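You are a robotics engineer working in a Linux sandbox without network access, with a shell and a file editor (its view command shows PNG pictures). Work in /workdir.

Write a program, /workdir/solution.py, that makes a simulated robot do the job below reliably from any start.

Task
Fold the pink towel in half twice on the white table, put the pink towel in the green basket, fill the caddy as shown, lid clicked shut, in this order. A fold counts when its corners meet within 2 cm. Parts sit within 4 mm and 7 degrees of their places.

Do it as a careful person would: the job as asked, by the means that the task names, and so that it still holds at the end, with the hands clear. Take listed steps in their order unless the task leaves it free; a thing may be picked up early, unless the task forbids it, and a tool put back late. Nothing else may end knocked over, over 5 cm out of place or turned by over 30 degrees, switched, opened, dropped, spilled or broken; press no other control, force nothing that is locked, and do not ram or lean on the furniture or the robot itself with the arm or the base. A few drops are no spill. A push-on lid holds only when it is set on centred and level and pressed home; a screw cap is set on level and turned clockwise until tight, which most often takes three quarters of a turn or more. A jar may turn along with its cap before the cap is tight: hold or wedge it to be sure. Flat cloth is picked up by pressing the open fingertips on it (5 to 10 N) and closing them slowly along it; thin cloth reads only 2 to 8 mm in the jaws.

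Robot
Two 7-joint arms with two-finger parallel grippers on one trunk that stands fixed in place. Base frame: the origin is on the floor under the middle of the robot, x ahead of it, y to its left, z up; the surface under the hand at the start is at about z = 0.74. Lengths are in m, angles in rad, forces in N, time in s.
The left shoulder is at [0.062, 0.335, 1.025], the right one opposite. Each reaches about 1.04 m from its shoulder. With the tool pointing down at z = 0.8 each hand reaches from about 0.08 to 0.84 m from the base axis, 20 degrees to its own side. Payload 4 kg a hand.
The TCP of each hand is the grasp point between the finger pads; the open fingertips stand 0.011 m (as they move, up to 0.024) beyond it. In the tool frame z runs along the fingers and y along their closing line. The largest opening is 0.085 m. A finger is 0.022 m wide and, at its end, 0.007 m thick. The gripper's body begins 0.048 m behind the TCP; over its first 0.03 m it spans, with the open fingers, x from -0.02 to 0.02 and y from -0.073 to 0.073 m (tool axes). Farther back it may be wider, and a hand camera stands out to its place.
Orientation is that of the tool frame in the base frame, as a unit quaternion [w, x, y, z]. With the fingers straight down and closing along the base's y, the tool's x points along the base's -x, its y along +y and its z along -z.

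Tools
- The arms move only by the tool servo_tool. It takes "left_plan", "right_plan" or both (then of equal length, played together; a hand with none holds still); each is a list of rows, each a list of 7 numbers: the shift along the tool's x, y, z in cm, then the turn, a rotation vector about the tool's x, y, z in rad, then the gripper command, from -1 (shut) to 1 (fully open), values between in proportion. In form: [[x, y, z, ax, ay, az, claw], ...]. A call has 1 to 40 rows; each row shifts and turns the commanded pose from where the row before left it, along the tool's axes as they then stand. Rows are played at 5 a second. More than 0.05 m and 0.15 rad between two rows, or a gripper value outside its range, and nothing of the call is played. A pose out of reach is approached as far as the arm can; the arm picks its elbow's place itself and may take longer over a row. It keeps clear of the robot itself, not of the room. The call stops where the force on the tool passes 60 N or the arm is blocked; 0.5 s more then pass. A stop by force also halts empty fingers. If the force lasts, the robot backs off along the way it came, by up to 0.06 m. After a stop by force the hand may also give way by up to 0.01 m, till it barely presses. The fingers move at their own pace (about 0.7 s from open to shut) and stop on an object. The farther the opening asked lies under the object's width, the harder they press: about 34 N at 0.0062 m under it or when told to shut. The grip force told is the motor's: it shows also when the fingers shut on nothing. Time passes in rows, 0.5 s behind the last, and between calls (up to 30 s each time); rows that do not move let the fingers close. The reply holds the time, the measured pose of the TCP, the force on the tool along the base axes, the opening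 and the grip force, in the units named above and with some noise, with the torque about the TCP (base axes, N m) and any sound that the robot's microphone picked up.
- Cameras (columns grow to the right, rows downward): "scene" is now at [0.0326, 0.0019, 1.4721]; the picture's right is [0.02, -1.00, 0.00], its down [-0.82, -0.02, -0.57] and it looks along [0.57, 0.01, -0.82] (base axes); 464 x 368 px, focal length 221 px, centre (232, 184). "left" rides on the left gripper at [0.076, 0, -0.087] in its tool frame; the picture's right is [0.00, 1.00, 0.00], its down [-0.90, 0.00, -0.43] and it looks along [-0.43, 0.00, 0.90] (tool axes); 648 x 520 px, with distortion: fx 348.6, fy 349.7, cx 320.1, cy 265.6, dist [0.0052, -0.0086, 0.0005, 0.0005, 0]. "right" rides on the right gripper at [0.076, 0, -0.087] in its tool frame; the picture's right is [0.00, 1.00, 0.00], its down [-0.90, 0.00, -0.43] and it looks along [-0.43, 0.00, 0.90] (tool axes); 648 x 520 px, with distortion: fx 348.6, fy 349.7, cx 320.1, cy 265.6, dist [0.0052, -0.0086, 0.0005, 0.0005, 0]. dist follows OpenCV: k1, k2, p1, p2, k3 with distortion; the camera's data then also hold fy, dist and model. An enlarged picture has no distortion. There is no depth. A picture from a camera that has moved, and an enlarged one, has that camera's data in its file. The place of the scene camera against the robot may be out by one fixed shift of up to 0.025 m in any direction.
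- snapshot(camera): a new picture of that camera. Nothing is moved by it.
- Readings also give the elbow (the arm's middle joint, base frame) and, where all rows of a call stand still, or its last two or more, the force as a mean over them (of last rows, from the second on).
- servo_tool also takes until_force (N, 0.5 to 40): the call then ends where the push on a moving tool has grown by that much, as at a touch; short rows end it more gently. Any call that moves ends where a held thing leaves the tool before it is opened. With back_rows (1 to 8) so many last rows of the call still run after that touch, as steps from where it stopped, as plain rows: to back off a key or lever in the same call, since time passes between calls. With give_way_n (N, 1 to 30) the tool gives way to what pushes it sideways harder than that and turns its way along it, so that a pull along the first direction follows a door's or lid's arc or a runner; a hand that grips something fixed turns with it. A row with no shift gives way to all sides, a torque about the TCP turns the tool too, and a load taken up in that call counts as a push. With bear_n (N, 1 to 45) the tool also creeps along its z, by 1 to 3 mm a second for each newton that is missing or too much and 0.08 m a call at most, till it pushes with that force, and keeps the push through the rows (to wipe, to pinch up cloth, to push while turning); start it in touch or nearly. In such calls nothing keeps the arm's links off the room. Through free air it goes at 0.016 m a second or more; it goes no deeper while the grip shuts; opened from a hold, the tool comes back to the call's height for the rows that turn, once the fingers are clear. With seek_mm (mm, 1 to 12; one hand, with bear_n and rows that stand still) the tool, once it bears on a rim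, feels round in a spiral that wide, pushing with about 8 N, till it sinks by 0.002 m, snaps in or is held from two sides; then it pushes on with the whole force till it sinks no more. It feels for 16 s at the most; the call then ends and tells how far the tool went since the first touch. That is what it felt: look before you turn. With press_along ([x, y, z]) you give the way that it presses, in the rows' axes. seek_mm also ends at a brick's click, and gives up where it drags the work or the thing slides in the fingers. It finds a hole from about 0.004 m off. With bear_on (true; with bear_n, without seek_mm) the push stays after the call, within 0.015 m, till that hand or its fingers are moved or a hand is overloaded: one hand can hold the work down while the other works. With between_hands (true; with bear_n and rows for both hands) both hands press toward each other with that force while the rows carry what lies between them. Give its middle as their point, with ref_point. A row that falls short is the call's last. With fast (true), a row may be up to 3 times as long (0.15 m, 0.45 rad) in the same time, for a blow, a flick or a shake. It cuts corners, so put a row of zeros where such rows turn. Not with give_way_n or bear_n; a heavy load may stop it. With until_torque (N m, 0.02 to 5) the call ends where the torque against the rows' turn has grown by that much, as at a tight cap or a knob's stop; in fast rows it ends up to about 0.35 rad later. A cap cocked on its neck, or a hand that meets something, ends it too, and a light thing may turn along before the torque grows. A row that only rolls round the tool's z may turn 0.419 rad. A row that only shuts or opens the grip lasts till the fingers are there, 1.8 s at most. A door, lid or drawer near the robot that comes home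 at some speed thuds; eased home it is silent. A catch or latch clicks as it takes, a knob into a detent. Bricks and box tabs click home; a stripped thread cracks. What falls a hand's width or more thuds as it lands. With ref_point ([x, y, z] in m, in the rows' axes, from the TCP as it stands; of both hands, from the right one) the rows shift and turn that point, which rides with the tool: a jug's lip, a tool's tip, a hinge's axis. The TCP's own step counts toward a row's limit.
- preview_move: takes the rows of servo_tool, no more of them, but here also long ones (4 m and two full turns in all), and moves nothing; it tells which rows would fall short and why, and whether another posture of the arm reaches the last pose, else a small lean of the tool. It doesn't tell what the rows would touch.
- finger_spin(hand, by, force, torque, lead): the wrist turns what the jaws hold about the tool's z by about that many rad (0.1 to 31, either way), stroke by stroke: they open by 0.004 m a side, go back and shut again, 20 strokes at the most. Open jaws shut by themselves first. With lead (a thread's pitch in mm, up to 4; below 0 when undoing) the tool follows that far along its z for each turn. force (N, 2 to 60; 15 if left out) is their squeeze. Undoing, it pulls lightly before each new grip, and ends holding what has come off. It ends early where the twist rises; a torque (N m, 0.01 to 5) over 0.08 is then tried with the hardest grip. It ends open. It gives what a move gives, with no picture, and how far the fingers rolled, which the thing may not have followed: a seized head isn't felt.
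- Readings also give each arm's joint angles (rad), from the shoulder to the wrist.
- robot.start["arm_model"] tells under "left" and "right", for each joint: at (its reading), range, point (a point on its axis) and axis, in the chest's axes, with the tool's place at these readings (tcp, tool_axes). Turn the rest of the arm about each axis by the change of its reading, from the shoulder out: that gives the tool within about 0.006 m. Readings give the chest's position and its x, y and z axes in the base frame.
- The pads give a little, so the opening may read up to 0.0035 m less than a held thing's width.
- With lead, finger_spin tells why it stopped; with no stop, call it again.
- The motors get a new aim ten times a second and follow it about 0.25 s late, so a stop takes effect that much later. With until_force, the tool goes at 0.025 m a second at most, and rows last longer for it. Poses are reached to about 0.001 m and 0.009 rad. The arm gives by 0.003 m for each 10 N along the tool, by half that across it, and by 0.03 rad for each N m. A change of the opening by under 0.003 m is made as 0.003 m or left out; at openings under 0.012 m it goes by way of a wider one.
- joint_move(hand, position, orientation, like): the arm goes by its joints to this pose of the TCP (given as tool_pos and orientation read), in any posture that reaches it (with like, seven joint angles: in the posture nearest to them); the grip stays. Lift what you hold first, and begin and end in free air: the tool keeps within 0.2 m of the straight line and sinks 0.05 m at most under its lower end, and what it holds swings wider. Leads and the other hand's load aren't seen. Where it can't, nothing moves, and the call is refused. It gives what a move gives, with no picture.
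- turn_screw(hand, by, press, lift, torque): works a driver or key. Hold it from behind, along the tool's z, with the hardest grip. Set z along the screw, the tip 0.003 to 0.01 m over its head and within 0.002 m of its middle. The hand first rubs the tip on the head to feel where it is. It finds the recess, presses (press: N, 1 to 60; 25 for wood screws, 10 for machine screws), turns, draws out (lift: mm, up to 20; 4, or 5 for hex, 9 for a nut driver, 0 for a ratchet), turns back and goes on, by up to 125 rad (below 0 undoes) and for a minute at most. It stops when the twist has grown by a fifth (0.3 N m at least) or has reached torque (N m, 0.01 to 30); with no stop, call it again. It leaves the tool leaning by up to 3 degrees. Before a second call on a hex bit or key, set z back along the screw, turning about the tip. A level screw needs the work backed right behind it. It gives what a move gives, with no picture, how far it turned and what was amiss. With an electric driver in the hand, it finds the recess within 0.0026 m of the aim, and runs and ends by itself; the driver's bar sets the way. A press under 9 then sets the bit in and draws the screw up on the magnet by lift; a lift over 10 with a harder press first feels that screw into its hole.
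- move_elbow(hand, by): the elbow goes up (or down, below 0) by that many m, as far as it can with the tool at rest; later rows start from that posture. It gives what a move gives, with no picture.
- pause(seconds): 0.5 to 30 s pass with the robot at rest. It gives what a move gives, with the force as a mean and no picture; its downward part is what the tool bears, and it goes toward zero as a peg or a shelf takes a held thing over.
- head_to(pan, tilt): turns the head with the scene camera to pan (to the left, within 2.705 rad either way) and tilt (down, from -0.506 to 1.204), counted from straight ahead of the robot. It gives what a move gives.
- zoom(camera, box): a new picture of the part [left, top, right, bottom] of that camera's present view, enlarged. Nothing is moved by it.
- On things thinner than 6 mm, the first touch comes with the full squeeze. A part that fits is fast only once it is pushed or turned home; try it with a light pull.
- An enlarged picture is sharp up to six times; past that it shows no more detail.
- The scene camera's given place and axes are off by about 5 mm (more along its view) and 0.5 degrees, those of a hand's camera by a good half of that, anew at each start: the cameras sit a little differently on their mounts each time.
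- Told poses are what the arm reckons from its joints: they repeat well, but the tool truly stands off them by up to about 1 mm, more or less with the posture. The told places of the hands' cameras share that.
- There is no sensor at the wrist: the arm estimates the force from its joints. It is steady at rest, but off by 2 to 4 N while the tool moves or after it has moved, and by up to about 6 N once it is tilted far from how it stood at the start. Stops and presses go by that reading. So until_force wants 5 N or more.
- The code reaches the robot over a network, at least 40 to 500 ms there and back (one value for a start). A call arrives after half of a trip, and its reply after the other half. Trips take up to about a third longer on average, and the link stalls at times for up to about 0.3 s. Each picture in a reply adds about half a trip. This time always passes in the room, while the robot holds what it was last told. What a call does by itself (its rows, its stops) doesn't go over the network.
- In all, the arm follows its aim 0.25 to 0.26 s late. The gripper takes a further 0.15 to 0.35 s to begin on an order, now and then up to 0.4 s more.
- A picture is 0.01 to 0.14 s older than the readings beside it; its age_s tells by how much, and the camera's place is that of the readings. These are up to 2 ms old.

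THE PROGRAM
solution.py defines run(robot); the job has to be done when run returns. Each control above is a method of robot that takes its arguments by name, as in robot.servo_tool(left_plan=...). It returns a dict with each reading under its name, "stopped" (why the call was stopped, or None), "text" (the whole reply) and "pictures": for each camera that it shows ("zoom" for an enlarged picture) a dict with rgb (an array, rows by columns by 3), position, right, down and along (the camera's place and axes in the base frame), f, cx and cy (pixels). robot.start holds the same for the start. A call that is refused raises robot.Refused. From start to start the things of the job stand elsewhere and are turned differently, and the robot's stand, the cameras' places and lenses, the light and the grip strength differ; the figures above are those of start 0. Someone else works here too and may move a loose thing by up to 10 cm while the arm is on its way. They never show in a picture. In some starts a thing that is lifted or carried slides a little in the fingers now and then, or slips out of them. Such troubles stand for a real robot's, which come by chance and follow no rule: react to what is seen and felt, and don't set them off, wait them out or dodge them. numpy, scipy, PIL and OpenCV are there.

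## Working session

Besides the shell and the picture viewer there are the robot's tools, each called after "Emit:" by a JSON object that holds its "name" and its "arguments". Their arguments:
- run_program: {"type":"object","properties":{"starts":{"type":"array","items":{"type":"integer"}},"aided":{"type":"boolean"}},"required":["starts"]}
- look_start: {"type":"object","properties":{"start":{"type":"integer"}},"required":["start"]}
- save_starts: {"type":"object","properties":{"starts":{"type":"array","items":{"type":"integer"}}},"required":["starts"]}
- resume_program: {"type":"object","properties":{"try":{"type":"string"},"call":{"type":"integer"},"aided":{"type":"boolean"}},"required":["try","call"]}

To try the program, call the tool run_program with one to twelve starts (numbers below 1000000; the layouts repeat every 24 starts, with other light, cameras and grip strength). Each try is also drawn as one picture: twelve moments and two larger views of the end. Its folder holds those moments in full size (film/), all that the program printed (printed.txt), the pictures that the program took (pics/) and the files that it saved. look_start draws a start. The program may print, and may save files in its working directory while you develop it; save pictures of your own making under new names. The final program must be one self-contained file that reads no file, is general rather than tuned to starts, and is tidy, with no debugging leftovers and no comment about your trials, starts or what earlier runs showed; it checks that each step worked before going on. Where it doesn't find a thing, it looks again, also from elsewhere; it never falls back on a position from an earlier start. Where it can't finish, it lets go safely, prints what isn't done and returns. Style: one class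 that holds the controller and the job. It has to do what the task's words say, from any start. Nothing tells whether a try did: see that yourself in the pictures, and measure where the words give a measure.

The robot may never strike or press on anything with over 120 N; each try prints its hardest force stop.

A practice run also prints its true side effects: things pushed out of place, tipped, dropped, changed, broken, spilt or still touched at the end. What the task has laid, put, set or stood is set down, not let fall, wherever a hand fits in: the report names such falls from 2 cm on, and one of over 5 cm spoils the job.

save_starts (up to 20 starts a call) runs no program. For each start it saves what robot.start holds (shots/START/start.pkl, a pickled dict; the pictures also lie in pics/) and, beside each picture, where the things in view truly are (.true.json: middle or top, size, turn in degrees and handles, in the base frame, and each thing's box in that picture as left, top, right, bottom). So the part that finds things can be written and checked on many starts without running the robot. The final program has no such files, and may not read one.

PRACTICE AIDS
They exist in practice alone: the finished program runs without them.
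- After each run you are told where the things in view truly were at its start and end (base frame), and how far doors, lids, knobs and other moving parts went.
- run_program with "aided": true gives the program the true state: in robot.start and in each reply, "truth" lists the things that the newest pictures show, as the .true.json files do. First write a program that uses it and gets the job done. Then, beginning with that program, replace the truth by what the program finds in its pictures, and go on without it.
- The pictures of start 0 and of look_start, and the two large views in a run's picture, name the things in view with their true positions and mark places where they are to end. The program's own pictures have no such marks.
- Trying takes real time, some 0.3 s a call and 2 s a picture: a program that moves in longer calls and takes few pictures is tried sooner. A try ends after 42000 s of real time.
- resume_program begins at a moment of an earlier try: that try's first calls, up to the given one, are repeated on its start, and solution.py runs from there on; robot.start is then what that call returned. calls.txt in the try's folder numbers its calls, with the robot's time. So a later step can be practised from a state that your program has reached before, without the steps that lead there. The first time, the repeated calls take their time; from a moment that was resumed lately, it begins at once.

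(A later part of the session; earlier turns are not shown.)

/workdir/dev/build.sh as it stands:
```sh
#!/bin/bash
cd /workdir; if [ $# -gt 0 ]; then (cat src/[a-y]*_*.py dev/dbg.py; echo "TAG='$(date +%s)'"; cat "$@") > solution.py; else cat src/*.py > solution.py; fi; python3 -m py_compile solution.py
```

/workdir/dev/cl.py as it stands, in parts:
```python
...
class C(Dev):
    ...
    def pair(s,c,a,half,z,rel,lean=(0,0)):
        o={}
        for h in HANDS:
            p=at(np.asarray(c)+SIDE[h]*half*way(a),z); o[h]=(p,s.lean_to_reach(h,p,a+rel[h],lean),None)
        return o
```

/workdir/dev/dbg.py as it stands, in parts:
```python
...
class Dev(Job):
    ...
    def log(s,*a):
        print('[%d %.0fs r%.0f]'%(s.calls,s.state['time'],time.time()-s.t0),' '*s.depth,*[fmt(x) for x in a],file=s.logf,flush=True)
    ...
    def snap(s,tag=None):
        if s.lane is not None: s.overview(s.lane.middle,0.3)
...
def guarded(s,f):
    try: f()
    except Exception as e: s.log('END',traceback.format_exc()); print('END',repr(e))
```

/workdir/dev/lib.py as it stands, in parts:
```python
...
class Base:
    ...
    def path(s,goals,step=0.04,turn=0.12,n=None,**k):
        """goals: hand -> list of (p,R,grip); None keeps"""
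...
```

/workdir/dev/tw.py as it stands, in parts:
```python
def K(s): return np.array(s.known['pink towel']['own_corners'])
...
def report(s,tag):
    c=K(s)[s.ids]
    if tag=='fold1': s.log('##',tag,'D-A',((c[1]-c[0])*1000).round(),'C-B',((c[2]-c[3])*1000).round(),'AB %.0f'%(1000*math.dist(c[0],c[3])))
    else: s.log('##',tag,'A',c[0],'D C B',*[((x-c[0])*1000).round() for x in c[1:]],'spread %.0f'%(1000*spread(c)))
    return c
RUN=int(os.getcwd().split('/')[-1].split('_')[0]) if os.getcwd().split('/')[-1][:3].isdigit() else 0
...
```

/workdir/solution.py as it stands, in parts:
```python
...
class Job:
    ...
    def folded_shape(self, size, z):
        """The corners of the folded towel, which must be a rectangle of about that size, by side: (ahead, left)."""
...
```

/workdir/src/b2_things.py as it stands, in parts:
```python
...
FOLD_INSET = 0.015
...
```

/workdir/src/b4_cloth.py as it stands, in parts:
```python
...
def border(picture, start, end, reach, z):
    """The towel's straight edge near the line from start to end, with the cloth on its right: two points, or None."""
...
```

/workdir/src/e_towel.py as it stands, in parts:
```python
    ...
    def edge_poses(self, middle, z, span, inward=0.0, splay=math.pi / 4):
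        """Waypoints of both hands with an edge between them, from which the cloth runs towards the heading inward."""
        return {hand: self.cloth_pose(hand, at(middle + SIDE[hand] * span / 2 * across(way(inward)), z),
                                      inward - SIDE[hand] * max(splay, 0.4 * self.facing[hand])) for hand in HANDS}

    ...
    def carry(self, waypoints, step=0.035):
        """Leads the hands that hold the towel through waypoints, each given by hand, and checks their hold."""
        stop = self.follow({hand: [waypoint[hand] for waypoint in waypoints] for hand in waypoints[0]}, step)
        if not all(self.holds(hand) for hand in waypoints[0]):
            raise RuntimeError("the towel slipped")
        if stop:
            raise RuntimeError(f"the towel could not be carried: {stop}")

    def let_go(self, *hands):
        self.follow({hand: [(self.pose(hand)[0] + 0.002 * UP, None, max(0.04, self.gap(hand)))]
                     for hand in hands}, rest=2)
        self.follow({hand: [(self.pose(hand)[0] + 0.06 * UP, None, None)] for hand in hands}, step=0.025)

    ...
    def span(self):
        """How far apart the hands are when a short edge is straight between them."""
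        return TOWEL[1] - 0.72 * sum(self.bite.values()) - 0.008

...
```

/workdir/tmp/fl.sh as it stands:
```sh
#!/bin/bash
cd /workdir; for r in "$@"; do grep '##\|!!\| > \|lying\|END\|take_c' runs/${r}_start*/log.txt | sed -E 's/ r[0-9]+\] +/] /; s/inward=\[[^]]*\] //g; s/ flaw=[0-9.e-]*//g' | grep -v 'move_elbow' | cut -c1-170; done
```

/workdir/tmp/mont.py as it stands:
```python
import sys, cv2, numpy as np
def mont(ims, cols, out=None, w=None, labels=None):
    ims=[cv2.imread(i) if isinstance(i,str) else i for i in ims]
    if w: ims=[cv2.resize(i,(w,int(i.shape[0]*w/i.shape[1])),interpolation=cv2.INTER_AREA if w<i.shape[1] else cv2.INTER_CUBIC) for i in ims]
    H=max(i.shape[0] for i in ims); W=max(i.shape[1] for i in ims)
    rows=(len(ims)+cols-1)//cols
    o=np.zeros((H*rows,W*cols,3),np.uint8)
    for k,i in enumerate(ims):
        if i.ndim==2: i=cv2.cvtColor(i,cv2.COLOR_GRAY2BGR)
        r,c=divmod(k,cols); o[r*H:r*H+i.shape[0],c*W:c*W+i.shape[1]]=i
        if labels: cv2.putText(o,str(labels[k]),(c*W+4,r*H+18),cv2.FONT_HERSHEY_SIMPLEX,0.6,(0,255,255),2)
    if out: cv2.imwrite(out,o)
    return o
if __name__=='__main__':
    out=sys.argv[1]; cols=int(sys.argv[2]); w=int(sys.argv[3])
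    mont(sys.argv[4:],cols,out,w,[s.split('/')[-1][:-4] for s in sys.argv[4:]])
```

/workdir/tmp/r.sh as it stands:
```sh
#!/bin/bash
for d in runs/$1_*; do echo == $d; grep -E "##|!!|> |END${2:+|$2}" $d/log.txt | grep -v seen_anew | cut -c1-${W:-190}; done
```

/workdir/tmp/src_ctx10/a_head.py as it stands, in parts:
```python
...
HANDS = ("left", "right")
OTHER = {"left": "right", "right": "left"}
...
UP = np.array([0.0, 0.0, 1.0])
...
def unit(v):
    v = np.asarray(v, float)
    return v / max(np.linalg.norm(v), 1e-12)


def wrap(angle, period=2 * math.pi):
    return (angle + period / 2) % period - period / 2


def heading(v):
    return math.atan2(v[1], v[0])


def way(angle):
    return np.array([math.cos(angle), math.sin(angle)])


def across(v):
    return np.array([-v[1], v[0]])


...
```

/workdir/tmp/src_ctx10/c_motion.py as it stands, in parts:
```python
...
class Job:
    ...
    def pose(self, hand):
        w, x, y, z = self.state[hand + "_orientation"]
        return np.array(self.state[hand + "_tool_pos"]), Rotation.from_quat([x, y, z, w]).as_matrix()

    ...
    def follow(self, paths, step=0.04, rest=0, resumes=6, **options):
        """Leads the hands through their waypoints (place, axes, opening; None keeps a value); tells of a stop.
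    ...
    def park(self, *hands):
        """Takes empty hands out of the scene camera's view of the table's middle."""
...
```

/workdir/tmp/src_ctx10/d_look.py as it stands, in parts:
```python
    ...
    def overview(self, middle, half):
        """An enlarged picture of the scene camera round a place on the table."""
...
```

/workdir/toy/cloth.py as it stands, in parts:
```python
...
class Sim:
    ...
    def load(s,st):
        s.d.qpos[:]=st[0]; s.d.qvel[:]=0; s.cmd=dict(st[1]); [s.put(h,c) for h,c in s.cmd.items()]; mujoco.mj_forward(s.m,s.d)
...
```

View /workdir/tmp/m.png

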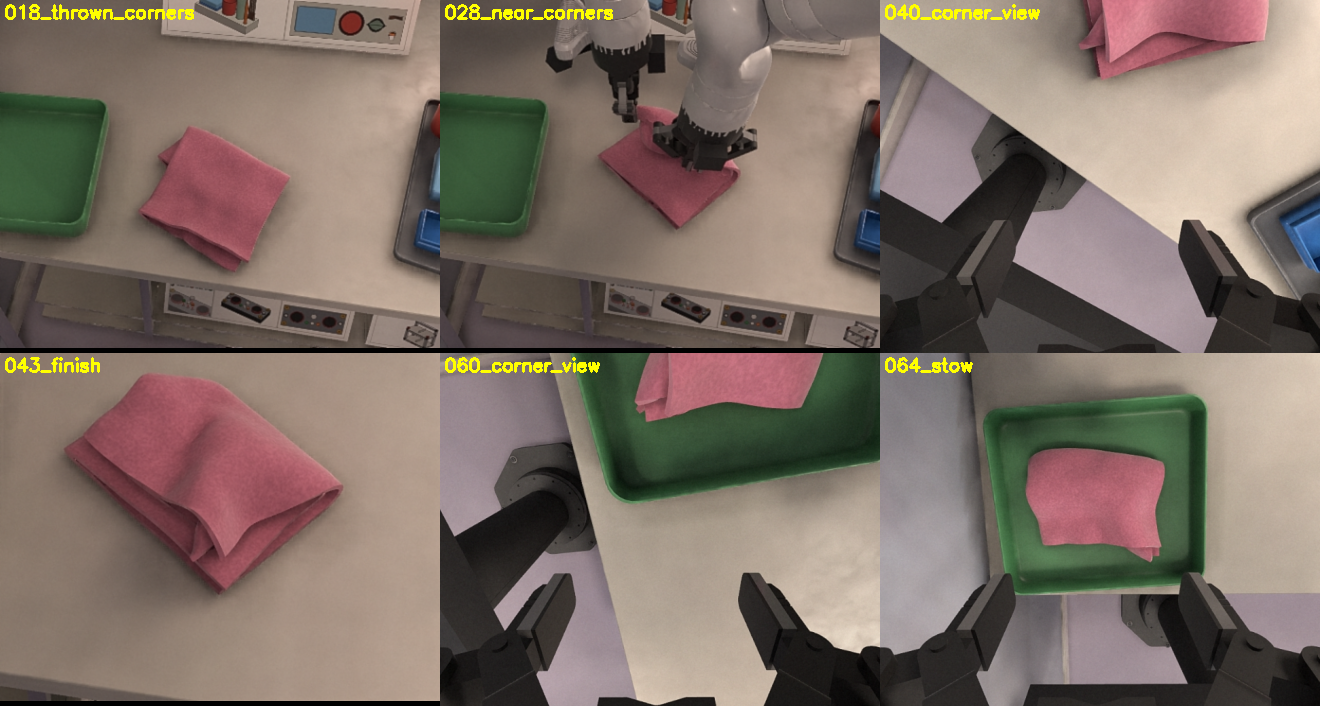

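```bash
cd /workdir && for r in 026_start9 033_start4 036_start1; do echo "--- $r"; awk '/def span\(/,/^$/' runs/$r/solution.py | tail -2; awk '/def first_fold/,/def folded_shape/' runs/$r/solution.py | tail -12 | cut -c1-170; grep -E '^FOLD_' runs/$r/solution.py; done; python3 - <<'E'
import glob,pickle,numpy as np,math
for run in ('026','033','035','036','046'):
    out=[]
    for f in sorted(glob.glob(f'/workdir/runs/{run}_*/my/*folded_shape.pkl')):
        d=pickle.load(open(f,'rb')); t=[x for x in d[1] or [] if x['name']=='pink towel']
        if not t: continue
        c=np.array(t[0]['own_corners']); o=np.argsort(-c[:,1]); l=sorted(o[:2],key=lambda i:c[i,2]); pair={0:1,1:0,2:3,3:2}
        c=c[[l[0],l[1],pair[l[1]],pair[l[0]]]]
        if math.dist(c[0],c[3])<0.2: continue
        out.append('%s@%s D%s C%s'%(f.split('/')[3][9:],f.split('/')[-1][:3],((c[1]-c[0])*1000).round().astype(int).tolist(),((c[2]-c[3])*1000).round().astype(int).tolist()))
    print(run,' | '.join(out).replace(', ',','))
E
```

```text
--- 026_start9
        if np.linalg.norm(error) < 0.03:
            self.scene_shift += error
        span = np.linalg.norm(self.tips("left") - self.tips("right"))
        self.hang_and_lay(span)
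        for path in (((0.16, 0.85), (0.08, 0.816)), ((FOLD_INSET + 0.015, 0.77), (FOLD_INSET, 0.755))):
            left, right = (corner.tip for corner in self.near_corners().values())
            inward = heading(left - right) - math.pi / 2
            self.carry([self.edge_poses((left + right) / 2 + ahead * way(inward), z, span, inward)
                        for ahead, z in path], 0.025)
        self.let_go(*HANDS)

    def folded_shape(self, size, z):
FOLD_INSET = 0.01
--- 033_start4
        return TOWEL[1] - 0.72 * sum(self.bite.values()) - 0.008

        seen = self.take_corners(corners, GRABS["single"])
        error = np.mean([seen[hand].tip - corners[hand].tip for hand in HANDS], 0)
        if np.linalg.norm(error) < 0.03:
            self.scene_shift += error
        self.hang_and_lay()
        for path in (((0.16, 0.85), (0.08, 0.816)), ((FOLD_INSET + 0.015, 0.77), (FOLD_INSET, 0.755))):
            left, right = (corner.tip for corner in near_edge().values())
            inward, middle = heading(left - right) - math.pi / 2, (left + right) / 2 + FOLD_SKEW * unit(left - right)
            self.carry([self.edge_poses(middle + ahead * way(inward), z, self.span(), inward) for ahead, z in path], 0.025)
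        self.let_go(*HANDS)

    def folded_shape(self, size, z):
FOLD_INSET = 0.01
FOLD_SKEW = 0.01
--- 036_start1
        return TOWEL[1] - 0.72 * sum(self.bite.values()) - 0.008

        error = np.mean([seen[hand].tip - corners[hand].tip for hand in HANDS], 0)
        if np.linalg.norm(error) < 0.03:
            self.scene_shift += error
        self.hang_and_lay()
        for path in (((0.16, 0.85, 0.004), (0.08, 0.816, 0.008)), ((FOLD_INSET + 0.02, 0.785, 0.012), (FOLD_INSET, 0.768, 0.014))):
            left, right = (corner.tip for corner in near_edge().values())
            inward, middle = heading(left - right) - math.pi / 2, (left + right) / 2 + FOLD_SKEW * unit(left - right)
            self.carry([self.edge_poses(middle + ahead * way(inward), z, self.span() - slack, inward - 5 * FOLD_SKEW)
                        for ahead, z, slack in path], 0.025)
        self.let_go(*HANDS)

    def folded_shape(self, size, z):
FOLD_INSET = 0.015
FOLD_SKEW = 0.01
026 0@129 D[-22,-75,26] C[4,11,10] | 9@092 D[0,-6,8] C[-7,9,12] | 9@182 D[1,-7,20] C[-2,12,6] | 9@270 D[5,-2,6] C[-3,10,12]
033 0@128 D[10,16,4] C[-11,28,8] | 20@142 D[-3,-7,8] C[-1,9,11] | 23@113 D[-5,-7,5] C[-2,6,17] | 4@128 D[6,14,6] C[-7,30,11] | 5@160 D[-31,9,15] C[-43,19,14] | 9@112 D[7,12,5] C[-6,24,8]
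035 
036 1@096 D[5,-7,6] C[-4,15,25] | 1@267 D[9,-7,11] C[-5,26,33] | 13@137 D[4,-1,17] C[-16,21,12] | 13@300 D[1,3,10] C[-17,15,10] | 2@137 D[6,13,4] C[-18,27,6] | 2@365 D[-4,15,35] C[-3,31,8] | 21@115 D[6,-2,6] C[-8,18,23] | 21@364 D[0,2,12] C[-10,20,4] | 22@427 D[11,10,1] C[-10,27,6] | 7@126 D[5,6,7] C[-9,24,8] | 7@366 D[9,10,32] C[-13,32,0]
046 0@135 D[6,18,2] C[-17,33,8] | 0@233 D[-5,-17,8] C[4,5,20] | 10@142 D[-24,-9,16] C[-7,4,24] | 10@315 D[-2,-3,28] C[-7,16,11] | 12@121 D[-1,1,8] C[6,11,15] | 17@233 D[-1,-3,6] C[-8,14,10] | 3@258 D[2,9,35] C[-12,31,-1] | 6@178 D[2,3,15] C[-1,17,9] | 6@302 D[1,4,7] C[-1,18,10] | 8@163 D[3,9,5] C[-7,20,5] | 8@313 D[18,5,34] C[-5,27,5]
```

```bash
cd /workdir && cat > tmp/f1.py <<'E'
import glob,pickle,numpy as np,math,sys,os
from scipy.spatial.transform import Rotation as Ro
def moves(d):
    out=[]; f=open(d+'/moves.pkl','rb')
    while True:
        try: out.append(pickle.load(f))
        except EOFError: return out
def tip(r,h):
    w,x,y,z=r[h+'_orientation']; return np.array(r[h+'_tool_pos'])+0.024*Ro.from_quat([x,y,z,w]).as_matrix()[:,2]
def T(f):
    d=pickle.load(open(f,'rb')); t=[x for x in d[1] or [] if x['name']=='pink towel']
    return (np.array(t[0]['own_corners']) if t else None),d[2]
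for run in sys.argv[1:]:
    for f in sorted(glob.glob(f'/workdir/runs/{run}_*/my/*folded_shape.pkl')):
        c,_=T(f); d=os.path.dirname(os.path.dirname(f)); n=int(f.split('/')[-1][:3])
        if c is None: continue
        o=np.argsort(-c[:,1]); l=sorted(o[:2],key=lambda i:c[i,2]); pair={0:1,1:0,2:3,3:2}
        ids=[l[0],l[1],pair[l[1]],pair[l[0]]]; c=c[ids]
        if math.dist(c[0],c[3])<0.2: continue
        P=[p for p in sorted(glob.glob(d+'/my/*near*.pkl')) if int(p.split('/')[-1][:3])<n]
        if not P: continue
        h,poses=T(P[-1]); h=h[ids]; m=int(P[-1].split('/')[-1][:3])
        r=[x for x in moves(d) if x[0]>m][0][4]
        a=(c[0]-c[3])[:2]; a/=np.linalg.norm(a); R=np.array([[a[1],-a[0]],[a[0],a[1]]])
        F=lambda v:'%4d%4d'%tuple((R@v[:2]*1000).round())
        tp={k:poses[k][0]+0.024*poses[k][1][:,2] for k in poses}
        print(run,'%3s@%03d'%(d.split('start')[1],n),'held D',F(h[1]-tp['left']),'C',F(h[2]-tp['right']),'| low moved',F(c[0]-h[0]),F(c[3]-h[3]),'| hand-low',F(tip(r,'left')-c[0]),F(tip(r,'right')-c[3]),'| D-A',F(c[1]-c[0]),'C-B',F(c[2]-c[3]),'z %d %d'%(1000*(c[1,2]-.743),1000*(c[2,2]-.743)),'yaw %.2f'%math.atan2(-a[0],a[1]),'gap %.1f %.1f'%(1000*r['left_opening'],1000*r['right_opening']))
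E
python3 tmp/f1.py 026 033 036 046
```

```text
026   0@129 held D    3  -5 C  -13 -13 | low moved   -7  -1   -5  -2 | hand-low   19 -37   16  29 | D-A  -14 -77 C-B    3  11 z 26 10 yaw -0.10 gap 4.8 5.5
026   9@092 held D  -11  12 C  -13 -15 | low moved    0   0    0   0 | hand-low    9 -24    8  20 | D-A    0  -6 C-B   -6  10 z 8 12 yaw 0.08 gap 4.1 6.5
026   9@182 held D  -15  14 C  -13 -11 | low moved   -2   0    0   0 | hand-low   13 -21   11  24 | D-A    1  -7 C-B   -2  12 z 23 6 yaw 0.02 gap 4.4 4.1
026   9@270 held D  -12  13 C  -12 -14 | low moved   -2  -1   -2  -1 | hand-low   13 -22   12  20 | D-A    5  -2 C-B   -2  10 z 7 13 yaw 0.08 gap 4.1 6.0
033   0@128 held D  -14  16 C  -12  -8 | low moved  -19  -2    1  -2 | hand-low   30  -3   13  29 | D-A   12  14 C-B   -6  29 z 5 8 yaw 0.16 gap 4.1 4.3
033  20@142 held D   -3   3 C  -13 -12 | low moved   -6   0   -5   0 | hand-low   14  -7   14  26 | D-A   -3  -7 C-B   -1   9 z 8 16 yaw 0.00 gap 4.9 3.8
033  23@113 held D  -14  14 C  -16 -14 | low moved   -7   0   -1  -1 | hand-low   19  -8   14  27 | D-A   -6  -7 C-B   -1   6 z 5 18 yaw 0.09 gap 4.0 4.0
033   4@128 held D  -15  16 C  -13 -11 | low moved  -16   0    1  -2 | hand-low   26  -8   12  27 | D-A    8  13 C-B   -1  31 z 6 11 yaw 0.18 gap 4.0 4.8
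033   5@160 held D  -13  15 C  -19 -15 | low moved   -7   5    6   4 | hand-low  -12  -9  -24  25 | D-A  -29  14 C-B  -39  26 z 15 14 yaw 0.18 gap 4.0 4.4
033   9@112 held D  -13  14 C  -13 -13 | low moved  -13  -2    1  -2 | hand-low   22  -6   11  27 | D-A    9  11 C-B   -3  25 z 7 9 yaw 0.13 gap 4.1 4.4
036   1@096 held D   -1   2 C  -17 -14 | low moved   -3  -1    0  -1 | hand-low   21 -12    7  35 | D-A    4  -8 C-B   -2  15 z 6 25 yaw 0.13 gap 4.3 4.3
036   1@267 held D   -4   4 C  -13 -11 | low moved    0   0   -2   0 | hand-low   18 -14    8  35 | D-A    9  -6 C-B   -7  26 z 11 33 yaw -0.07 gap 4.3 4.1
036  13@137 held D   -8   9 C  -11  -8 | low moved   -1  -1    0   0 | hand-low   24 -18    7  32 | D-A    4  -2 C-B  -13  23 z 17 12 yaw 0.15 gap 4.0 4.3
036  13@300 held D  -14  15 C  -15 -13 | low moved   -3   0    0   0 | hand-low   25 -13    8  27 | D-A    1   3 C-B  -15  17 z 14 13 yaw 0.14 gap 4.3 4.3
036   2@137 held D  -13  14 C  -11 -11 | low moved   -4   0    0  -1 | hand-low   22 -11    9  35 | D-A    7  12 C-B  -15  29 z 4 6 yaw 0.10 gap 4.0 6.0
036   2@365 held D  -15  13 C   -7  -6 | low moved    0   0   -1   0 | hand-low    3  -3    7  38 | D-A   -8  13 C-B  -11  29 z 35 8 yaw -0.27 gap 4.0 4.0
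036  21@115 held D   -7   6 C  -17 -15 | low moved    0   0    0   0 | hand-low   18 -13    8  36 | D-A    6  -3 C-B   -6  19 z 8 23 yaw 0.11 gap 4.4 4.4
036  21@364 held D  -12  12 C  -14 -12 | low moved   -1   0   -1   0 | hand-low   22  -8   11  34 | D-A    0   2 C-B  -12  19 z 12 8 yaw -0.10 gap 4.4 4.0
036  22@427 held D  -17  16 C   -8  -5 | low moved   -2   0    0   0 | hand-low   24 -14   10  35 | D-A   10  11 C-B  -11  26 z 3 6 yaw -0.05 gap 4.1 4.1
036   7@126 held D  -12  12 C   -9  -7 | low moved   -5   0   -1  -1 | hand-low   22 -15    9  35 | D-A    6   5 C-B   -6  25 z 7 8 yaw 0.12 gap 5.6 5.6
036   7@366 held D  -14  16 C  -14 -12 | low moved   -1   0    0   0 | hand-low   23 -11   12  33 | D-A    8  11 C-B  -16  31 z 34 3 yaw -0.10 gap 4.3 4.0
046   0@135 held D  -14  15 C  -14 -14 | low moved   -4  -1    0   0 | hand-low   20  -7   15  30 | D-A    8  17 C-B  -14  34 z 2 8 yaw 0.09 gap 4.1 4.1
046   0@233 held D  -14  16 C  -15 -14 | low moved   -2   1    0   0 | hand-low   23 -16   18  27 | D-A   -6 -17 C-B    4   5 z 9 23 yaw 0.06 gap 4.3 4.3
046  10@142 held D  -12  11 C  -11 -11 | low moved   -1   0    0   0 | hand-low   -1 -15   -2  22 | D-A  -25  -6 C-B   -7   5 z 16 24 yaw 0.11 gap 4.0 4.4
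046  10@315 held D  -16  16 C  -15 -13 | low moved   -1   0    0   0 | hand-low   17 -13   18  32 | D-A   -2  -3 C-B   -7  16 z 28 13 yaw -0.01 gap 4.4 4.4
046  12@121 held D  -14  14 C   -9 -10 | low moved   -8  -1    1  -1 | hand-low   23 -10   16  26 | D-A   -1   1 C-B    7  10 z 8 16 yaw 0.12 gap 5.2 4.8
046  17@233 held D  -15  14 C  -11 -10 | low moved   -1  -1    0   0 | hand-low   17 -20   15  29 | D-A   -1  -3 C-B   -6  15 z 7 10 yaw 0.12 gap 4.8 5.6
046   3@258 held D  -14  13 C  -13 -11 | low moved   -1   0    0   0 | hand-low   13  -9   15  32 | D-A    1   9 C-B  -16  29 z 38 3 yaw -0.13 gap 4.1 4.1
046   6@178 held D  -11  11 C   -7  -6 | low moved   -1   0    0   0 | hand-low   16 -14   17  23 | D-A    2   3 C-B   -1  17 z 15 9 yaw -0.01 gap 4.4 6.0
046   6@302 held D  -15  15 C  -14 -12 | low moved   -2   0    0  -1 | hand-low   17 -14   18  31 | D-A    1   4 C-B   -1  18 z 7 10 yaw -0.00 gap 4.8 4.8
046   8@163 held D  -16  16 C   -6  -5 | low moved  -10  -1    1  -1 | hand-low   25  -9   15  29 | D-A    4   9 C-B   -6  20 z 5 6 yaw 0.07 gap 4.0 4.3
046   8@313 held D  -13  11 C   -3  -2 | low moved    0   0    0   0 | hand-low   18 -19   15  30 | D-A   17   7 C-B   -8  26 z 37 5 yaw -0.10 gap 4.3 4.9
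```

```bash
cd /workdir
grep -n -E '^\[1(1[5-9]|2[0-9]|3[0-5]) ' runs/046_start0/log.txt | grep -v TOWEL | cut -c1-170; sed -n '120,131p' runs/046_start0/calls.txt | cut -c1-120; grep mark_lane runs/046_start0/log.txt | cut -c1-140;  grep find_basket runs/046_start0/log.txt | head -3| cut -c1-140
```

```text
91:[115 282s r1439]    carry (0.0041 0.0041) ([0.6526 0.1046 0.8357] [0.6522 -0.1151 0.8363])
93:[116 282s r1443]    near_corners (<tip=[0.425 0.1071] inward=[0.7329 -0.6803] angle=1.611 flaw=0.0003184> <tip=[0.4429 -0.1574] inward=[0.6113 0.7914] angle=1.539 flaw
94:[117 289s r1541]    carry (0.0041 0.0041) ([0.6525 0.1284 0.8359] [0.6529 -0.0931 0.8351])
96:[118 289s r1546]    near_corners (<tip=[0.4237 0.1325] inward=[0.7293 -0.6841] angle=1.55 flaw=0.000308> <tip=[0.4421 -0.1323] inward=[0.6245 0.781] angle=1.572 flaw=0
98:[119 289s r1553]   near_corners (<tip=[0.4237 0.1321] inward=[0.7365 -0.6764] angle=1.573 flaw=0.0002357> <tip=[0.4421 -0.1327] inward=[0.6175 0.7865] angle=1.553 flaw
99:[120 292s r1585]   carry (0.0041 0.0041) ([0.506 0.1261 0.8159] [0.5204 -0.0958 0.8154])
101:[121 292s r1590]   near_corners (<tip=[0.4237 0.1324] inward=[0.7341 -0.679] angle=1.57 flaw=0.0003081> <tip=[0.4416 -0.1331] inward=[0.6183 0.786] angle=1.528 flaw=0
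102:[122 295s r1611]   carry (0.0041 0.0041) ([0.4406 0.121 0.7674] [0.4545 -0.1007 0.7687])
103:[122 295s r1611]   let_go left right
105:[128 304s r1635]  ## fold1 D-A [6 18 2] C-B [-17 33 8] AB 259
106:[128 304s r1635]  ids (2 1 0 3)
108:[132 315s r1655]  second_fold
110:[135 324s r1671]   !! folded_shape RuntimeError('the fold is not even')
111:[135 324s r1671]  !! second_fold RuntimeError('the fold is not even')
112:[135 324s r1671]  hang_anew False True
120 292.3 s servo_tool
121 292.6 s zoom
122 294.6 s servo_tool
123 296.0 s servo_tool
124 297.4 s servo_tool
125 299.1 s servo_tool
126 301.4 s joint_move
127 303.7 s joint_move
128 304.0 s zoom
129 311.2 s joint_move
130 313.1 s servo_tool
131 314.7 s servo_tool
[14 32s r77]   mark_lane 0.09119 -0.1678 0.3646 [0.5146 -0.0503]
[45 102s r245]    mark_lane 0.1814 -0.1678 0.3682 [0.5182 -0.0052]
[312 781s r4646]   mark_lane 0.08089 -0.1678 0.3593 [0.5093 -0.0555]
[10 24s r56]   find_basket ([0.4729 0.2227] [0.2166 0.2463] -0.08145) (0.473 0.22 0.76)
[45 102s r245]    find_basket ([0.4766 0.3131] [0.2167 0.2461] -0.08314) (0.477 0.311 0.76)
[260 624s r3664]  find_basket ([0.4769 0.3119] [0.2166 0.2474] -0.07983) (0.477 0.311 0.76)
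```

```bash
cd /workdir && cat > dev/rel.py <<'E'
def state0(s):
    s.lane=SimpleNamespace(left=.1814,right=-.1678,front=.3682,middle=np.array([.5182,-.0052])); s.basket=(np.array([.4766,.3131]),np.array([.2167,.2461]),-.083); s.scene_shift=np.array([0.,0.])
    s.bite={h:0.016 for h in HANDS}
def crease_angle(s):
    c=K(s)[s.ids]; m=(c[0]+c[3])[:2]/2; a=unit((c[0]-c[3])[:2]); i=-across(a)
    e=border(s.overview(m+0.1*i,0.17),m+0.17*i+0.07*a,m+0.17*i-0.07*a,0.04,0.75)
    s.log('## crease',None if e is None else ((e-m)@i*1000, wrap(heading(e[0]-e[1])-heading(a))))
def fold_end(s,skew=0.01,slack=0.014,z=0.768,order='both'):
    for path in (((0.16, 0.85, 0.3), (0.08, 0.816, 0.6)), ((FOLD_INSET + 0.02, z+0.017, 0.9), (FOLD_INSET, z, 1))):
        s.snap(); c=K(s)[s.ids]; left,right=c[0][:2],c[3][:2]
        inward, middle = heading(left - right) - math.pi / 2, (left + right) / 2 + skew * unit(left - right)
        s.carry([s.edge_poses(middle + ahead * way(inward), z_, s.span() - k * slack, inward) for ahead, z_, k in path], 0.025)
    crease_angle(s); report(s,'fold1')
    if order=='slow':
        st={h:s.pose(h) for h in HANDS}
        for o in (0.012,0.02,0.03,0.045):
            s.follow({h:[(st[h][0]+1e-4*(k+1)*UP,None,s.opening[h]+(o-s.opening[h])*(k+1)/3 if s.opening[h] else o) for k in range(3)] for h in HANDS})
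            s.snap(); report(s,'fold1')
        s.follow({hand: [(s.pose(hand)[0] + 0.06 * UP, None, None)] for hand in HANDS}, step=0.025)
    elif order=='both': s.let_go(*HANDS)
    else:
        s.let_go(order); s.snap(); report(s,'fold1'); s.let_go(OTHER[order])
    s.park(*HANDS); crease_angle(s); report(s,'fold1')
def run(robot):
    s=Dev(robot); state0(s)
    def go():
        s.snap(); c=K(s); low=np.argsort(c[:,2])[:2]; a,b=sorted(low,key=lambda i:-c[i,1]); hi=[i for i in range(4) if i not in low]; d,cc=sorted(hi,key=lambda i:-c[i,1]); s.ids=[a,d,cc,b]
        fold_end(s,**VAR)
    guarded(s,go)
E
echo "VAR=dict(order='slow')" > dev/var.py; dev/build.sh dev/tw.py dev/var.py dev/rel.py && python3 tmp/names.py
```

```text
undefined set()
unknown attrs set()
unused {'RUN', 'TAG', 'finish', 'on_plane', 'name_corners', 'state9', 'stow'} {'work'}
```

Emit:
{"name": "resume_program", "arguments": {"try": "046_start0", "call": 119, "aided": true}}

```text
start 0: the program ran to its end; ended at 313 s after 20 calls; force stops 0; side effects: towel basket was pushed out of place; picture: runs/051_start0/film.png
truly, at the start (base frame, m): pink towel middle [0.487, -0.048, 0.757], its own corners [[0.515, -0.036, 0.743], [0.418, 0.044, 0.744], [0.443, -0.177, 0.743], [0.621, -0.115, 0.744]], 42% lying open; white table top [0.73, -0.31, 0.74], turned -90.0 degrees; green basket top [0.473, 0.22, 0.744], turned -94.0 degrees; wash caddy middle [0.661, -0.01, 0.758], turned -83.0 degrees; blue soap dish middle [0.439, -0.246, 0.754], turned -102.0 degrees; yellow soap middle [0.416, -0.356, 0.757], turned -102.0 degrees; red tooth mug middle [0.657, -0.263, 0.788], turned 134.0 degrees; toothpaste tube middle [0.496, -0.453, 0.802], turned -17.0 degrees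; wooden comb middle [0.559, -0.389, 0.819], turned -102.0 degrees; orange toothbrush middle [0.61, -0.415, 0.833], turned -102.0 degrees; soap dish lid middle [0.532, -0.256, 0.755], turned -96.0 degrees; grey toiletries tray middle [0.521, -0.319, 0.762], turned -102.0 degrees; green basket middle [0.473, 0.22, 0.76], turned -94.0 degrees; wash caddy leaflet middle [0.867, -0.018, 0.873], turned -95.0 degrees
truly, at the end (base frame, m): pink towel middle [0.51, 0.008, 0.746], its own corners [[0.435, -0.111, 0.754], [0.425, 0.135, 0.747], [0.422, 0.127, 0.743], [0.442, -0.132, 0.743]], 51% lying open; white table top [0.73, -0.31, 0.74], turned -90.0 degrees; green basket top [0.477, 0.311, 0.744], turned -94.0 degrees; wash caddy middle [0.435, -0.66, 0.758], turned -90.0 degrees; blue soap dish middle [0.439, -0.246, 0.754], turned -102.0 degrees; yellow soap middle [0.416, -0.356, 0.757], turned -102.0 degrees; red tooth mug middle [0.585, -0.58, 0.784], turned 45.0 degrees; toothpaste tube middle [0.496, -0.453, 0.802], turned -17.0 degrees; wooden comb middle [0.558, -0.388, 0.819], turned -102.0 degrees; orange toothbrush middle [0.61, -0.415, 0.833], turned -102.0 degrees; soap dish lid middle [0.532, -0.256, 0.755], turned -96.0 degrees; green basket middle [0.477, 0.311, 0.76], turned -94.0 degrees; grey toiletries tray middle [0.521, -0.319, 0.762], turned -102.0 degrees
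```

```bash
cd /workdir; tmp/r.sh 051; R=runs/051_start0/my; ls $R/*.png | xargs -n1 basename | tr '\n' ' '; C=($(ls $R/*crease_angle.png)); S=($(ls $R/*snap.png)); python3 tmp/mont.py tmp/m.png 3 440 ${C[0]} ${S[-1]} ${C[1]}
```

```text
== runs/051_start0
[7 296s r92]  ## crease ([188.3 189.1] 0.005589)
[7 296s r92]  ## fold1 D-A [1 3 34] C-B [0 18 31] AB 259
[9 298s r117]  ## fold1 D-A [2 1 35] C-B [-1 21 22] AB 260
[11 300s r137]  ## fold1 D-A [4 0 36] C-B [-7 21 11] AB 260
[13 302s r151]  ## fold1 D-A [3 8 4] C-B [-7 21 11] AB 260
[15 304s r156]  ## fold1 D-A [3 8 4] C-B [-7 21 11] AB 260
[20 312s r178]  ## crease ([185.5 189] 0.0251)
[20 312s r178]  ## fold1 D-A [3 8 4] C-B [-7 21 11] AB 260
002_snap.png 003_snap.png 005_snap.png 007_crease_angle.png 009_snap.png 011_snap.png 013_snap.png 015_snap.png 020_crease_angle.png 
```

View /workdir/tmp/m.png

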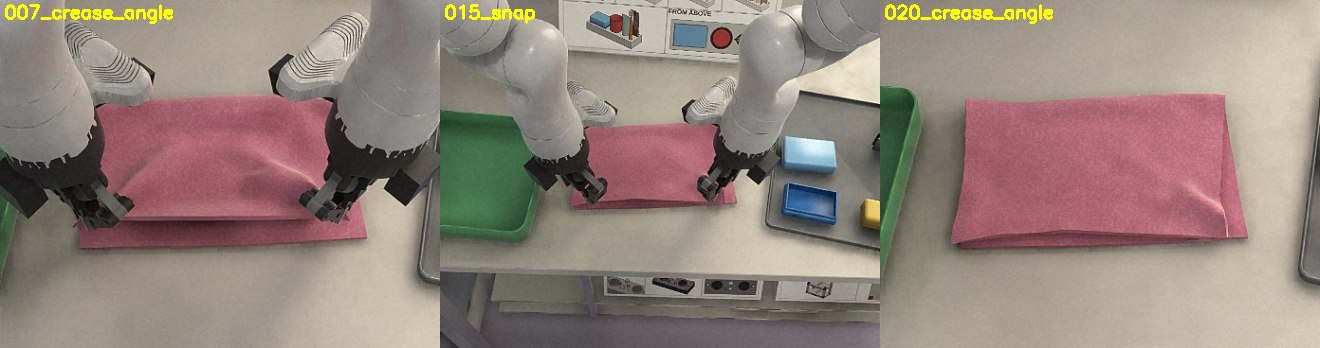

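```bash
cd /workdir && echo "VAR=dict(order='left')" > dev/var.py; dev/build.sh dev/tw.py dev/var.py dev/rel.py
```

```text
(no output)
```

Emit:
{"name": "resume_program", "arguments": {"try": "046_start0", "call": 119, "aided": true}}

```text
start 0: the program ran to its end; ended at 309 s after 16 calls; force stops 0; side effects: towel basket was pushed out of place; picture: runs/052_start0/film.png
truly, at the start (base frame, m): pink towel middle [0.487, -0.048, 0.757], its own corners [[0.515, -0.036, 0.743], [0.418, 0.044, 0.744], [0.443, -0.177, 0.743], [0.621, -0.115, 0.744]], 42% lying open; white table top [0.73, -0.31, 0.74], turned -90.0 degrees; green basket top [0.473, 0.22, 0.744], turned -94.0 degrees; wash caddy middle [0.661, -0.01, 0.758], turned -83.0 degrees; blue soap dish middle [0.439, -0.246, 0.754], turned -102.0 degrees; yellow soap middle [0.416, -0.356, 0.757], turned -102.0 degrees; red tooth mug middle [0.657, -0.263, 0.788], turned 134.0 degrees; toothpaste tube middle [0.496, -0.453, 0.802], turned -17.0 degrees; wooden comb middle [0.559, -0.389, 0.819], turned -102.0 degrees; orange toothbrush middle [0.61, -0.415, 0.833], turned -102.0 degrees; soap dish lid middle [0.532, -0.256, 0.755], turned -96.0 degrees; grey toiletries tray middle [0.521, -0.319, 0.762], turned -102.0 degrees; green basket middle [0.473, 0.22, 0.76], turned -94.0 degrees; wash caddy leaflet middle [0.867, -0.018, 0.873], turned -95.0 degrees
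truly, at the end (base frame, m): pink towel middle [0.51, 0.006, 0.747], its own corners [[0.443, -0.118, 0.758], [0.419, 0.127, 0.748], [0.423, 0.127, 0.743], [0.442, -0.132, 0.743]], 50% lying open; white table top [0.73, -0.31, 0.74], turned -90.0 degrees; green basket top [0.477, 0.311, 0.744], turned -94.0 degrees; wash caddy middle [0.435, -0.66, 0.758], turned -90.0 degrees; blue soap dish middle [0.439, -0.246, 0.754], turned -102.0 degrees; yellow soap middle [0.416, -0.356, 0.757], turned -102.0 degrees; red tooth mug middle [0.585, -0.58, 0.784], turned 45.0 degrees; toothpaste tube middle [0.496, -0.453, 0.802], turned -17.0 degrees; wooden comb middle [0.558, -0.388, 0.819], turned -102.0 degrees; orange toothbrush middle [0.61, -0.415, 0.833], turned -102.0 degrees; soap dish lid middle [0.532, -0.256, 0.755], turned -96.0 degrees; green basket middle [0.477, 0.311, 0.76], turned -94.0 degrees; grey toiletries tray middle [0.521, -0.319, 0.762], turned -102.0 degrees
```

```bash
cd /workdir; tmp/r.sh 052; echo "VAR=dict(order='slow',slack=0.0,z=0.762,skew=0.006)" > dev/var.py; dev/build.sh dev/tw.py dev/var.py dev/rel.py
```

```text
== runs/052_start0
[7 296s r123]  ## crease ([188.6 189.4] 0.005456)
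[7 296s r123]  ## fold1 D-A [2 3 34] C-B [0 18 31] AB 259
[10 299s r171]  ## fold1 D-A [-4 0 5] C-B [-1 17 31] AB 260
[16 309s r211]  ## crease ([184.4 188.9] 0.03162)
[16 309s r211]  ## fold1 D-A [-4 0 5] C-B [1 14 15] AB 260
```

Emit:
{"name": "resume_program", "arguments": {"try": "046_start0", "call": 119, "aided": true}}

```text
start 0: the program ran to its end; ended at 315 s after 20 calls; force stops 0; side effects: towel basket was pushed out of place; picture: runs/053_start0/film.png
truly, at the start (base frame, m): pink towel middle [0.487, -0.048, 0.757], its own corners [[0.515, -0.036, 0.743], [0.418, 0.044, 0.744], [0.443, -0.177, 0.743], [0.621, -0.115, 0.744]], 42% lying open; white table top [0.73, -0.31, 0.74], turned -90.0 degrees; green basket top [0.473, 0.22, 0.744], turned -94.0 degrees; wash caddy middle [0.661, -0.01, 0.758], turned -83.0 degrees; blue soap dish middle [0.439, -0.246, 0.754], turned -102.0 degrees; yellow soap middle [0.416, -0.356, 0.757], turned -102.0 degrees; red tooth mug middle [0.657, -0.263, 0.788], turned 134.0 degrees; toothpaste tube middle [0.496, -0.453, 0.802], turned -17.0 degrees; wooden comb middle [0.559, -0.389, 0.819], turned -102.0 degrees; orange toothbrush middle [0.61, -0.415, 0.833], turned -102.0 degrees; soap dish lid middle [0.532, -0.256, 0.755], turned -96.0 degrees; grey toiletries tray middle [0.521, -0.319, 0.762], turned -102.0 degrees; green basket middle [0.473, 0.22, 0.76], turned -94.0 degrees; wash caddy leaflet middle [0.867, -0.018, 0.873], turned -95.0 degrees
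truly, at the end (base frame, m): pink towel middle [0.509, 0.009, 0.746], its own corners [[0.431, -0.106, 0.752], [0.427, 0.139, 0.752], [0.421, 0.127, 0.743], [0.441, -0.132, 0.743]], 51% lying open; white table top [0.73, -0.31, 0.74], turned -90.0 degrees; green basket top [0.477, 0.311, 0.744], turned -94.0 degrees; wash caddy middle [0.435, -0.66, 0.758], turned -90.0 degrees; blue soap dish middle [0.439, -0.246, 0.754], turned -102.0 degrees; yellow soap middle [0.416, -0.356, 0.757], turned -102.0 degrees; red tooth mug middle [0.585, -0.58, 0.784], turned 45.0 degrees; toothpaste tube middle [0.496, -0.453, 0.802], turned -17.0 degrees; wooden comb middle [0.558, -0.388, 0.819], turned -102.0 degrees; orange toothbrush middle [0.61, -0.415, 0.833], turned -102.0 degrees; soap dish lid middle [0.532, -0.256, 0.755], turned -96.0 degrees; green basket middle [0.477, 0.311, 0.76], turned -94.0 degrees; grey toiletries tray middle [0.521, -0.319, 0.762], turned -102.0 degrees
```

```bash
cd /workdir; tmp/r.sh 053
```

```text
== runs/053_start0
[7 296s r117]  ## crease ([188.5 188.8] 0.002071)
[7 296s r117]  ## fold1 D-A [3 4 29] C-B [1 9 26] AB 259
[9 300s r170]  ## fold1 D-A [3 7 28] C-B [-8 27 6] AB 260
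[11 302s r191]  ## fold1 D-A [8 0 32] C-B [-8 27 8] AB 259
[13 304s r212]  ## fold1 D-A [6 1 30] C-B [-8 27 8] AB 259
[15 306s r232]  ## fold1 D-A [6 12 9] C-B [-10 26 9] AB 260
[20 314s r254]  ## crease ([185.6 188.5] 0.02092)
[20 314s r254]  ## fold1 D-A [6 12 9] C-B [-10 26 9] AB 260
```

```bash
cd /workdir
for s in 0 3 6 8 10 12 17 18; do echo "== $s: $(grep -E 'hang_anew|lift_by|!! (opposite|upper|take_c|hang_and|carry|second|first)|first_fold$|put_in|opposite|  trail' runs/046_start$s/log.txt | sed -E 's/^\[([0-9]+) [^]]*\] +/\1:/; s/ <tip.*//; s/ \(<tip.*//; s/ \(\)//; s/RuntimeError//; s/hang_anew/HA/; s/False/F/g; s/True/T/g' | cut -c1-46 | tr '\n' ' ')"; done | cut -c1-900
```

```text
== 0: 47:lift_by 79:trail 104:first_fold 135:!! second_fold ('the fold is not even') 135:HA F T 142:lift_by 151:trail 154:trail 155:HA F F 161:trail 166:lift_by 177:trail 202:first_fold 268:put_in_basket 283:HA F T 286:lift_by 295:trail 298:trail     self.HA(same_corner, top_layer) 
== 3: 39:lift_by 71:trail 75:trail 76:HA F F 83:trail 88:lift_by 98:trail 116:!! carry ('the towel slipped') 116:!! hang_and_lay ('the towel slipped') 116:HA F F 122:trail 127:lift_by 137:trail 141:trail 142:HA F T 149:trail 154:lift_by 161:!! carry ('the towel slipped') 161:!! lift_by ('the towel slipped') 164:lift_by 174:trail 178:trail 179:HA F F 186:trail 191:lift_by 202:trail 227:first_fold 258:!! second_fold ('the fold is not even') 258:HA F T 265:lift_by 288:trail 291:trail     self.HA(same_corner, top_layer) 
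== 6: 19:lift_by 83:!! carry ('the towel slipped') 83:HA F F 90:lift_by 100:trail 103:trail 104:HA F F 110:trail 115:lift_by 126:trail 149:first_fold 213:HA F T 216:lift_by 225:trail 228:trail 229:HA F F 235:trail 240:lift_by 249:trail 273:first_fold     self.HA(same_corner, top_layer) 
== 8: 47:lift_by 50:!! take_corners ("the towel's corner is gon 50:!! lift_by ("the towel's corner is gone") 53:lift_by 56:!! take_corners ("the towel's corner is gon 56:!! lift_by ("the towel's corner is gone") 59:lift_by 88:trail 91:trail 92:HA F F 98:trail 103:lift_by 112:trail 134:first_fold 194:HA F T 202:lift_by 211:trail 214:trail 215:HA F T 221:trail 226:lift_by 235:trail 238:trail 239:HA F F 245:trail 250:lift_by 260:trail 282:first_fold     self.HA(same_corner, top_layer) 
== 10: 59:lift_by 90:trail 113:first_fold 158:!! second_fold ("the towel's left edge is  158:HA F T 166:trail 171:lift_by 181:trail 185:trail 186:HA F F 192:trail 198:lift_by 207:trail 210:trail 211:HA F T 217:trail 222:lift_by 231:trail 234:trail 242:!! upper_corner ('the towel did not open i 242:HA F F 249:trail 254:lift_by 264:trail 286:first_fold     self.HA(same_corner, top_layer) 
== 12: 38:lift_by 69:trail 92:first_fold 152:HA F T 155:lift_by 164:trail 167:trail 168:HA F F 174:trail 179:lift_by 188:trail 191:trail 192:HA F T 198:trail 203:lift_by 212:trail 233:!! carry ('the towel could not be carried: 233:HA F F 240:trail 245:lift_by 255:trail 279:!! hang_and_lay ('the towel does not come      self.HA(same_corner, top_layer) 
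== 17: 38:lift_by 68:trail 99:!! take_corners ("the towel's corner could  99:HA T F 105:trail 136:!! take_corners ("the towel's corner could 136:HA F F 142:trail 147:lift_by 156:trail 159:trail 160:HA F T 166:trail 171:lift_by 180:trail 202:first_fold 266:put_in_basket 281:HA F T 284:lift_by 293:trail 296:trail 297:HA F F 304:trail 311:lift_by 322:trail 325:trail     self.HA(same_corner, top_layer) 
== 18: 47:lift_by 66:!! take_corners ("the towel's corner could  66:!! lift_by ("the towel's corner could not b 69:lift_by 103:trail 106:trail 107:HA F F 113:trail 118:lift_by 128:trail 136:!! upper_corner ('the towel did not open i 136:HA F F 143:trail 148:lift_by 158:trail 162:trail 163:HA F T 170:trail 178:lift_by 187:trail 190:trail 191:HA F F 197:trail 202:lift_by 212:trail 215:trail 216:HA F F 222:trail 227:lift_by 238:trail 241:trail 242:HA F T 248:trail 253:lift_by 264:trail 268:trail     self.HA(same_corner, top_layer) 
```

```bash
cd /workdir && F=""; for x in 0/151 3/075 3/137 3/174 6/100 6/225 8/088 8/211 8/235 10/181 10/207 12/164 12/188 17/156 17/293 17/322 18/103 18/158 18/187 18/212; do f=$(ls runs/046_start${x%/*}/my/${x#*/}_trail.png); cp $f tmp/t_${x%/*}_${x#*/}.png; F="$F tmp/t_${x%/*}_${x#*/}.png"; done; python3 tmp/mont.py tmp/m.png 5 320 $F; rm tmp/t_*_*.png; python3 - <<'E'
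import pickle,numpy as np
for x in '0/151 3/075 3/137 3/174 6/100 6/225 8/088 8/211 8/235 10/181 10/207 12/164 12/188 17/156 17/293 17/322 18/103 18/158 18/187 18/212'.split():
    s,n=x.split('/'); d=pickle.load(open(f'/workdir/runs/046_start{s}/my/{n}_trail.pkl','rb'))
    c=np.array([t for t in d[1] if t['name']=='pink towel'][0]['own_corners']); p=d[2]['left'][0]-[0,0,.024]
    print(x,(np.sort(np.linalg.norm(c-p,axis=1))*1000).round().astype(int),end=' | ')
E
```

```text
0/151 [123 156 231 237] | 3/075 [ 27 191 212 331] | 3/137 [ 45 149 228 324] | 3/174 [ 47 175 197 290] | 6/100 [ 62 192 213 284] | 6/225 [ 14  16 206 293] | 8/088 [120 156 203 223] | 8/211 [ 43  55  58 221] | 8/235 [101 191 222 273] | 10/181 [ 58 101 269 309] | 10/207 [ 80 157 241 265] | 12/164 [ 32  38 176 191] | 12/188 [114 162 245 254] | 17/156 [134 157 246 261] | 17/293 [ 39  41 205 231] | 17/322 [ 96 164 213 248] | 18/103 [ 48 181 224 300] | 18/158 [ 48 174 183 278] | 18/187 [106 137 233 245] | 18/212 [ 10  23 212 225] | 
```

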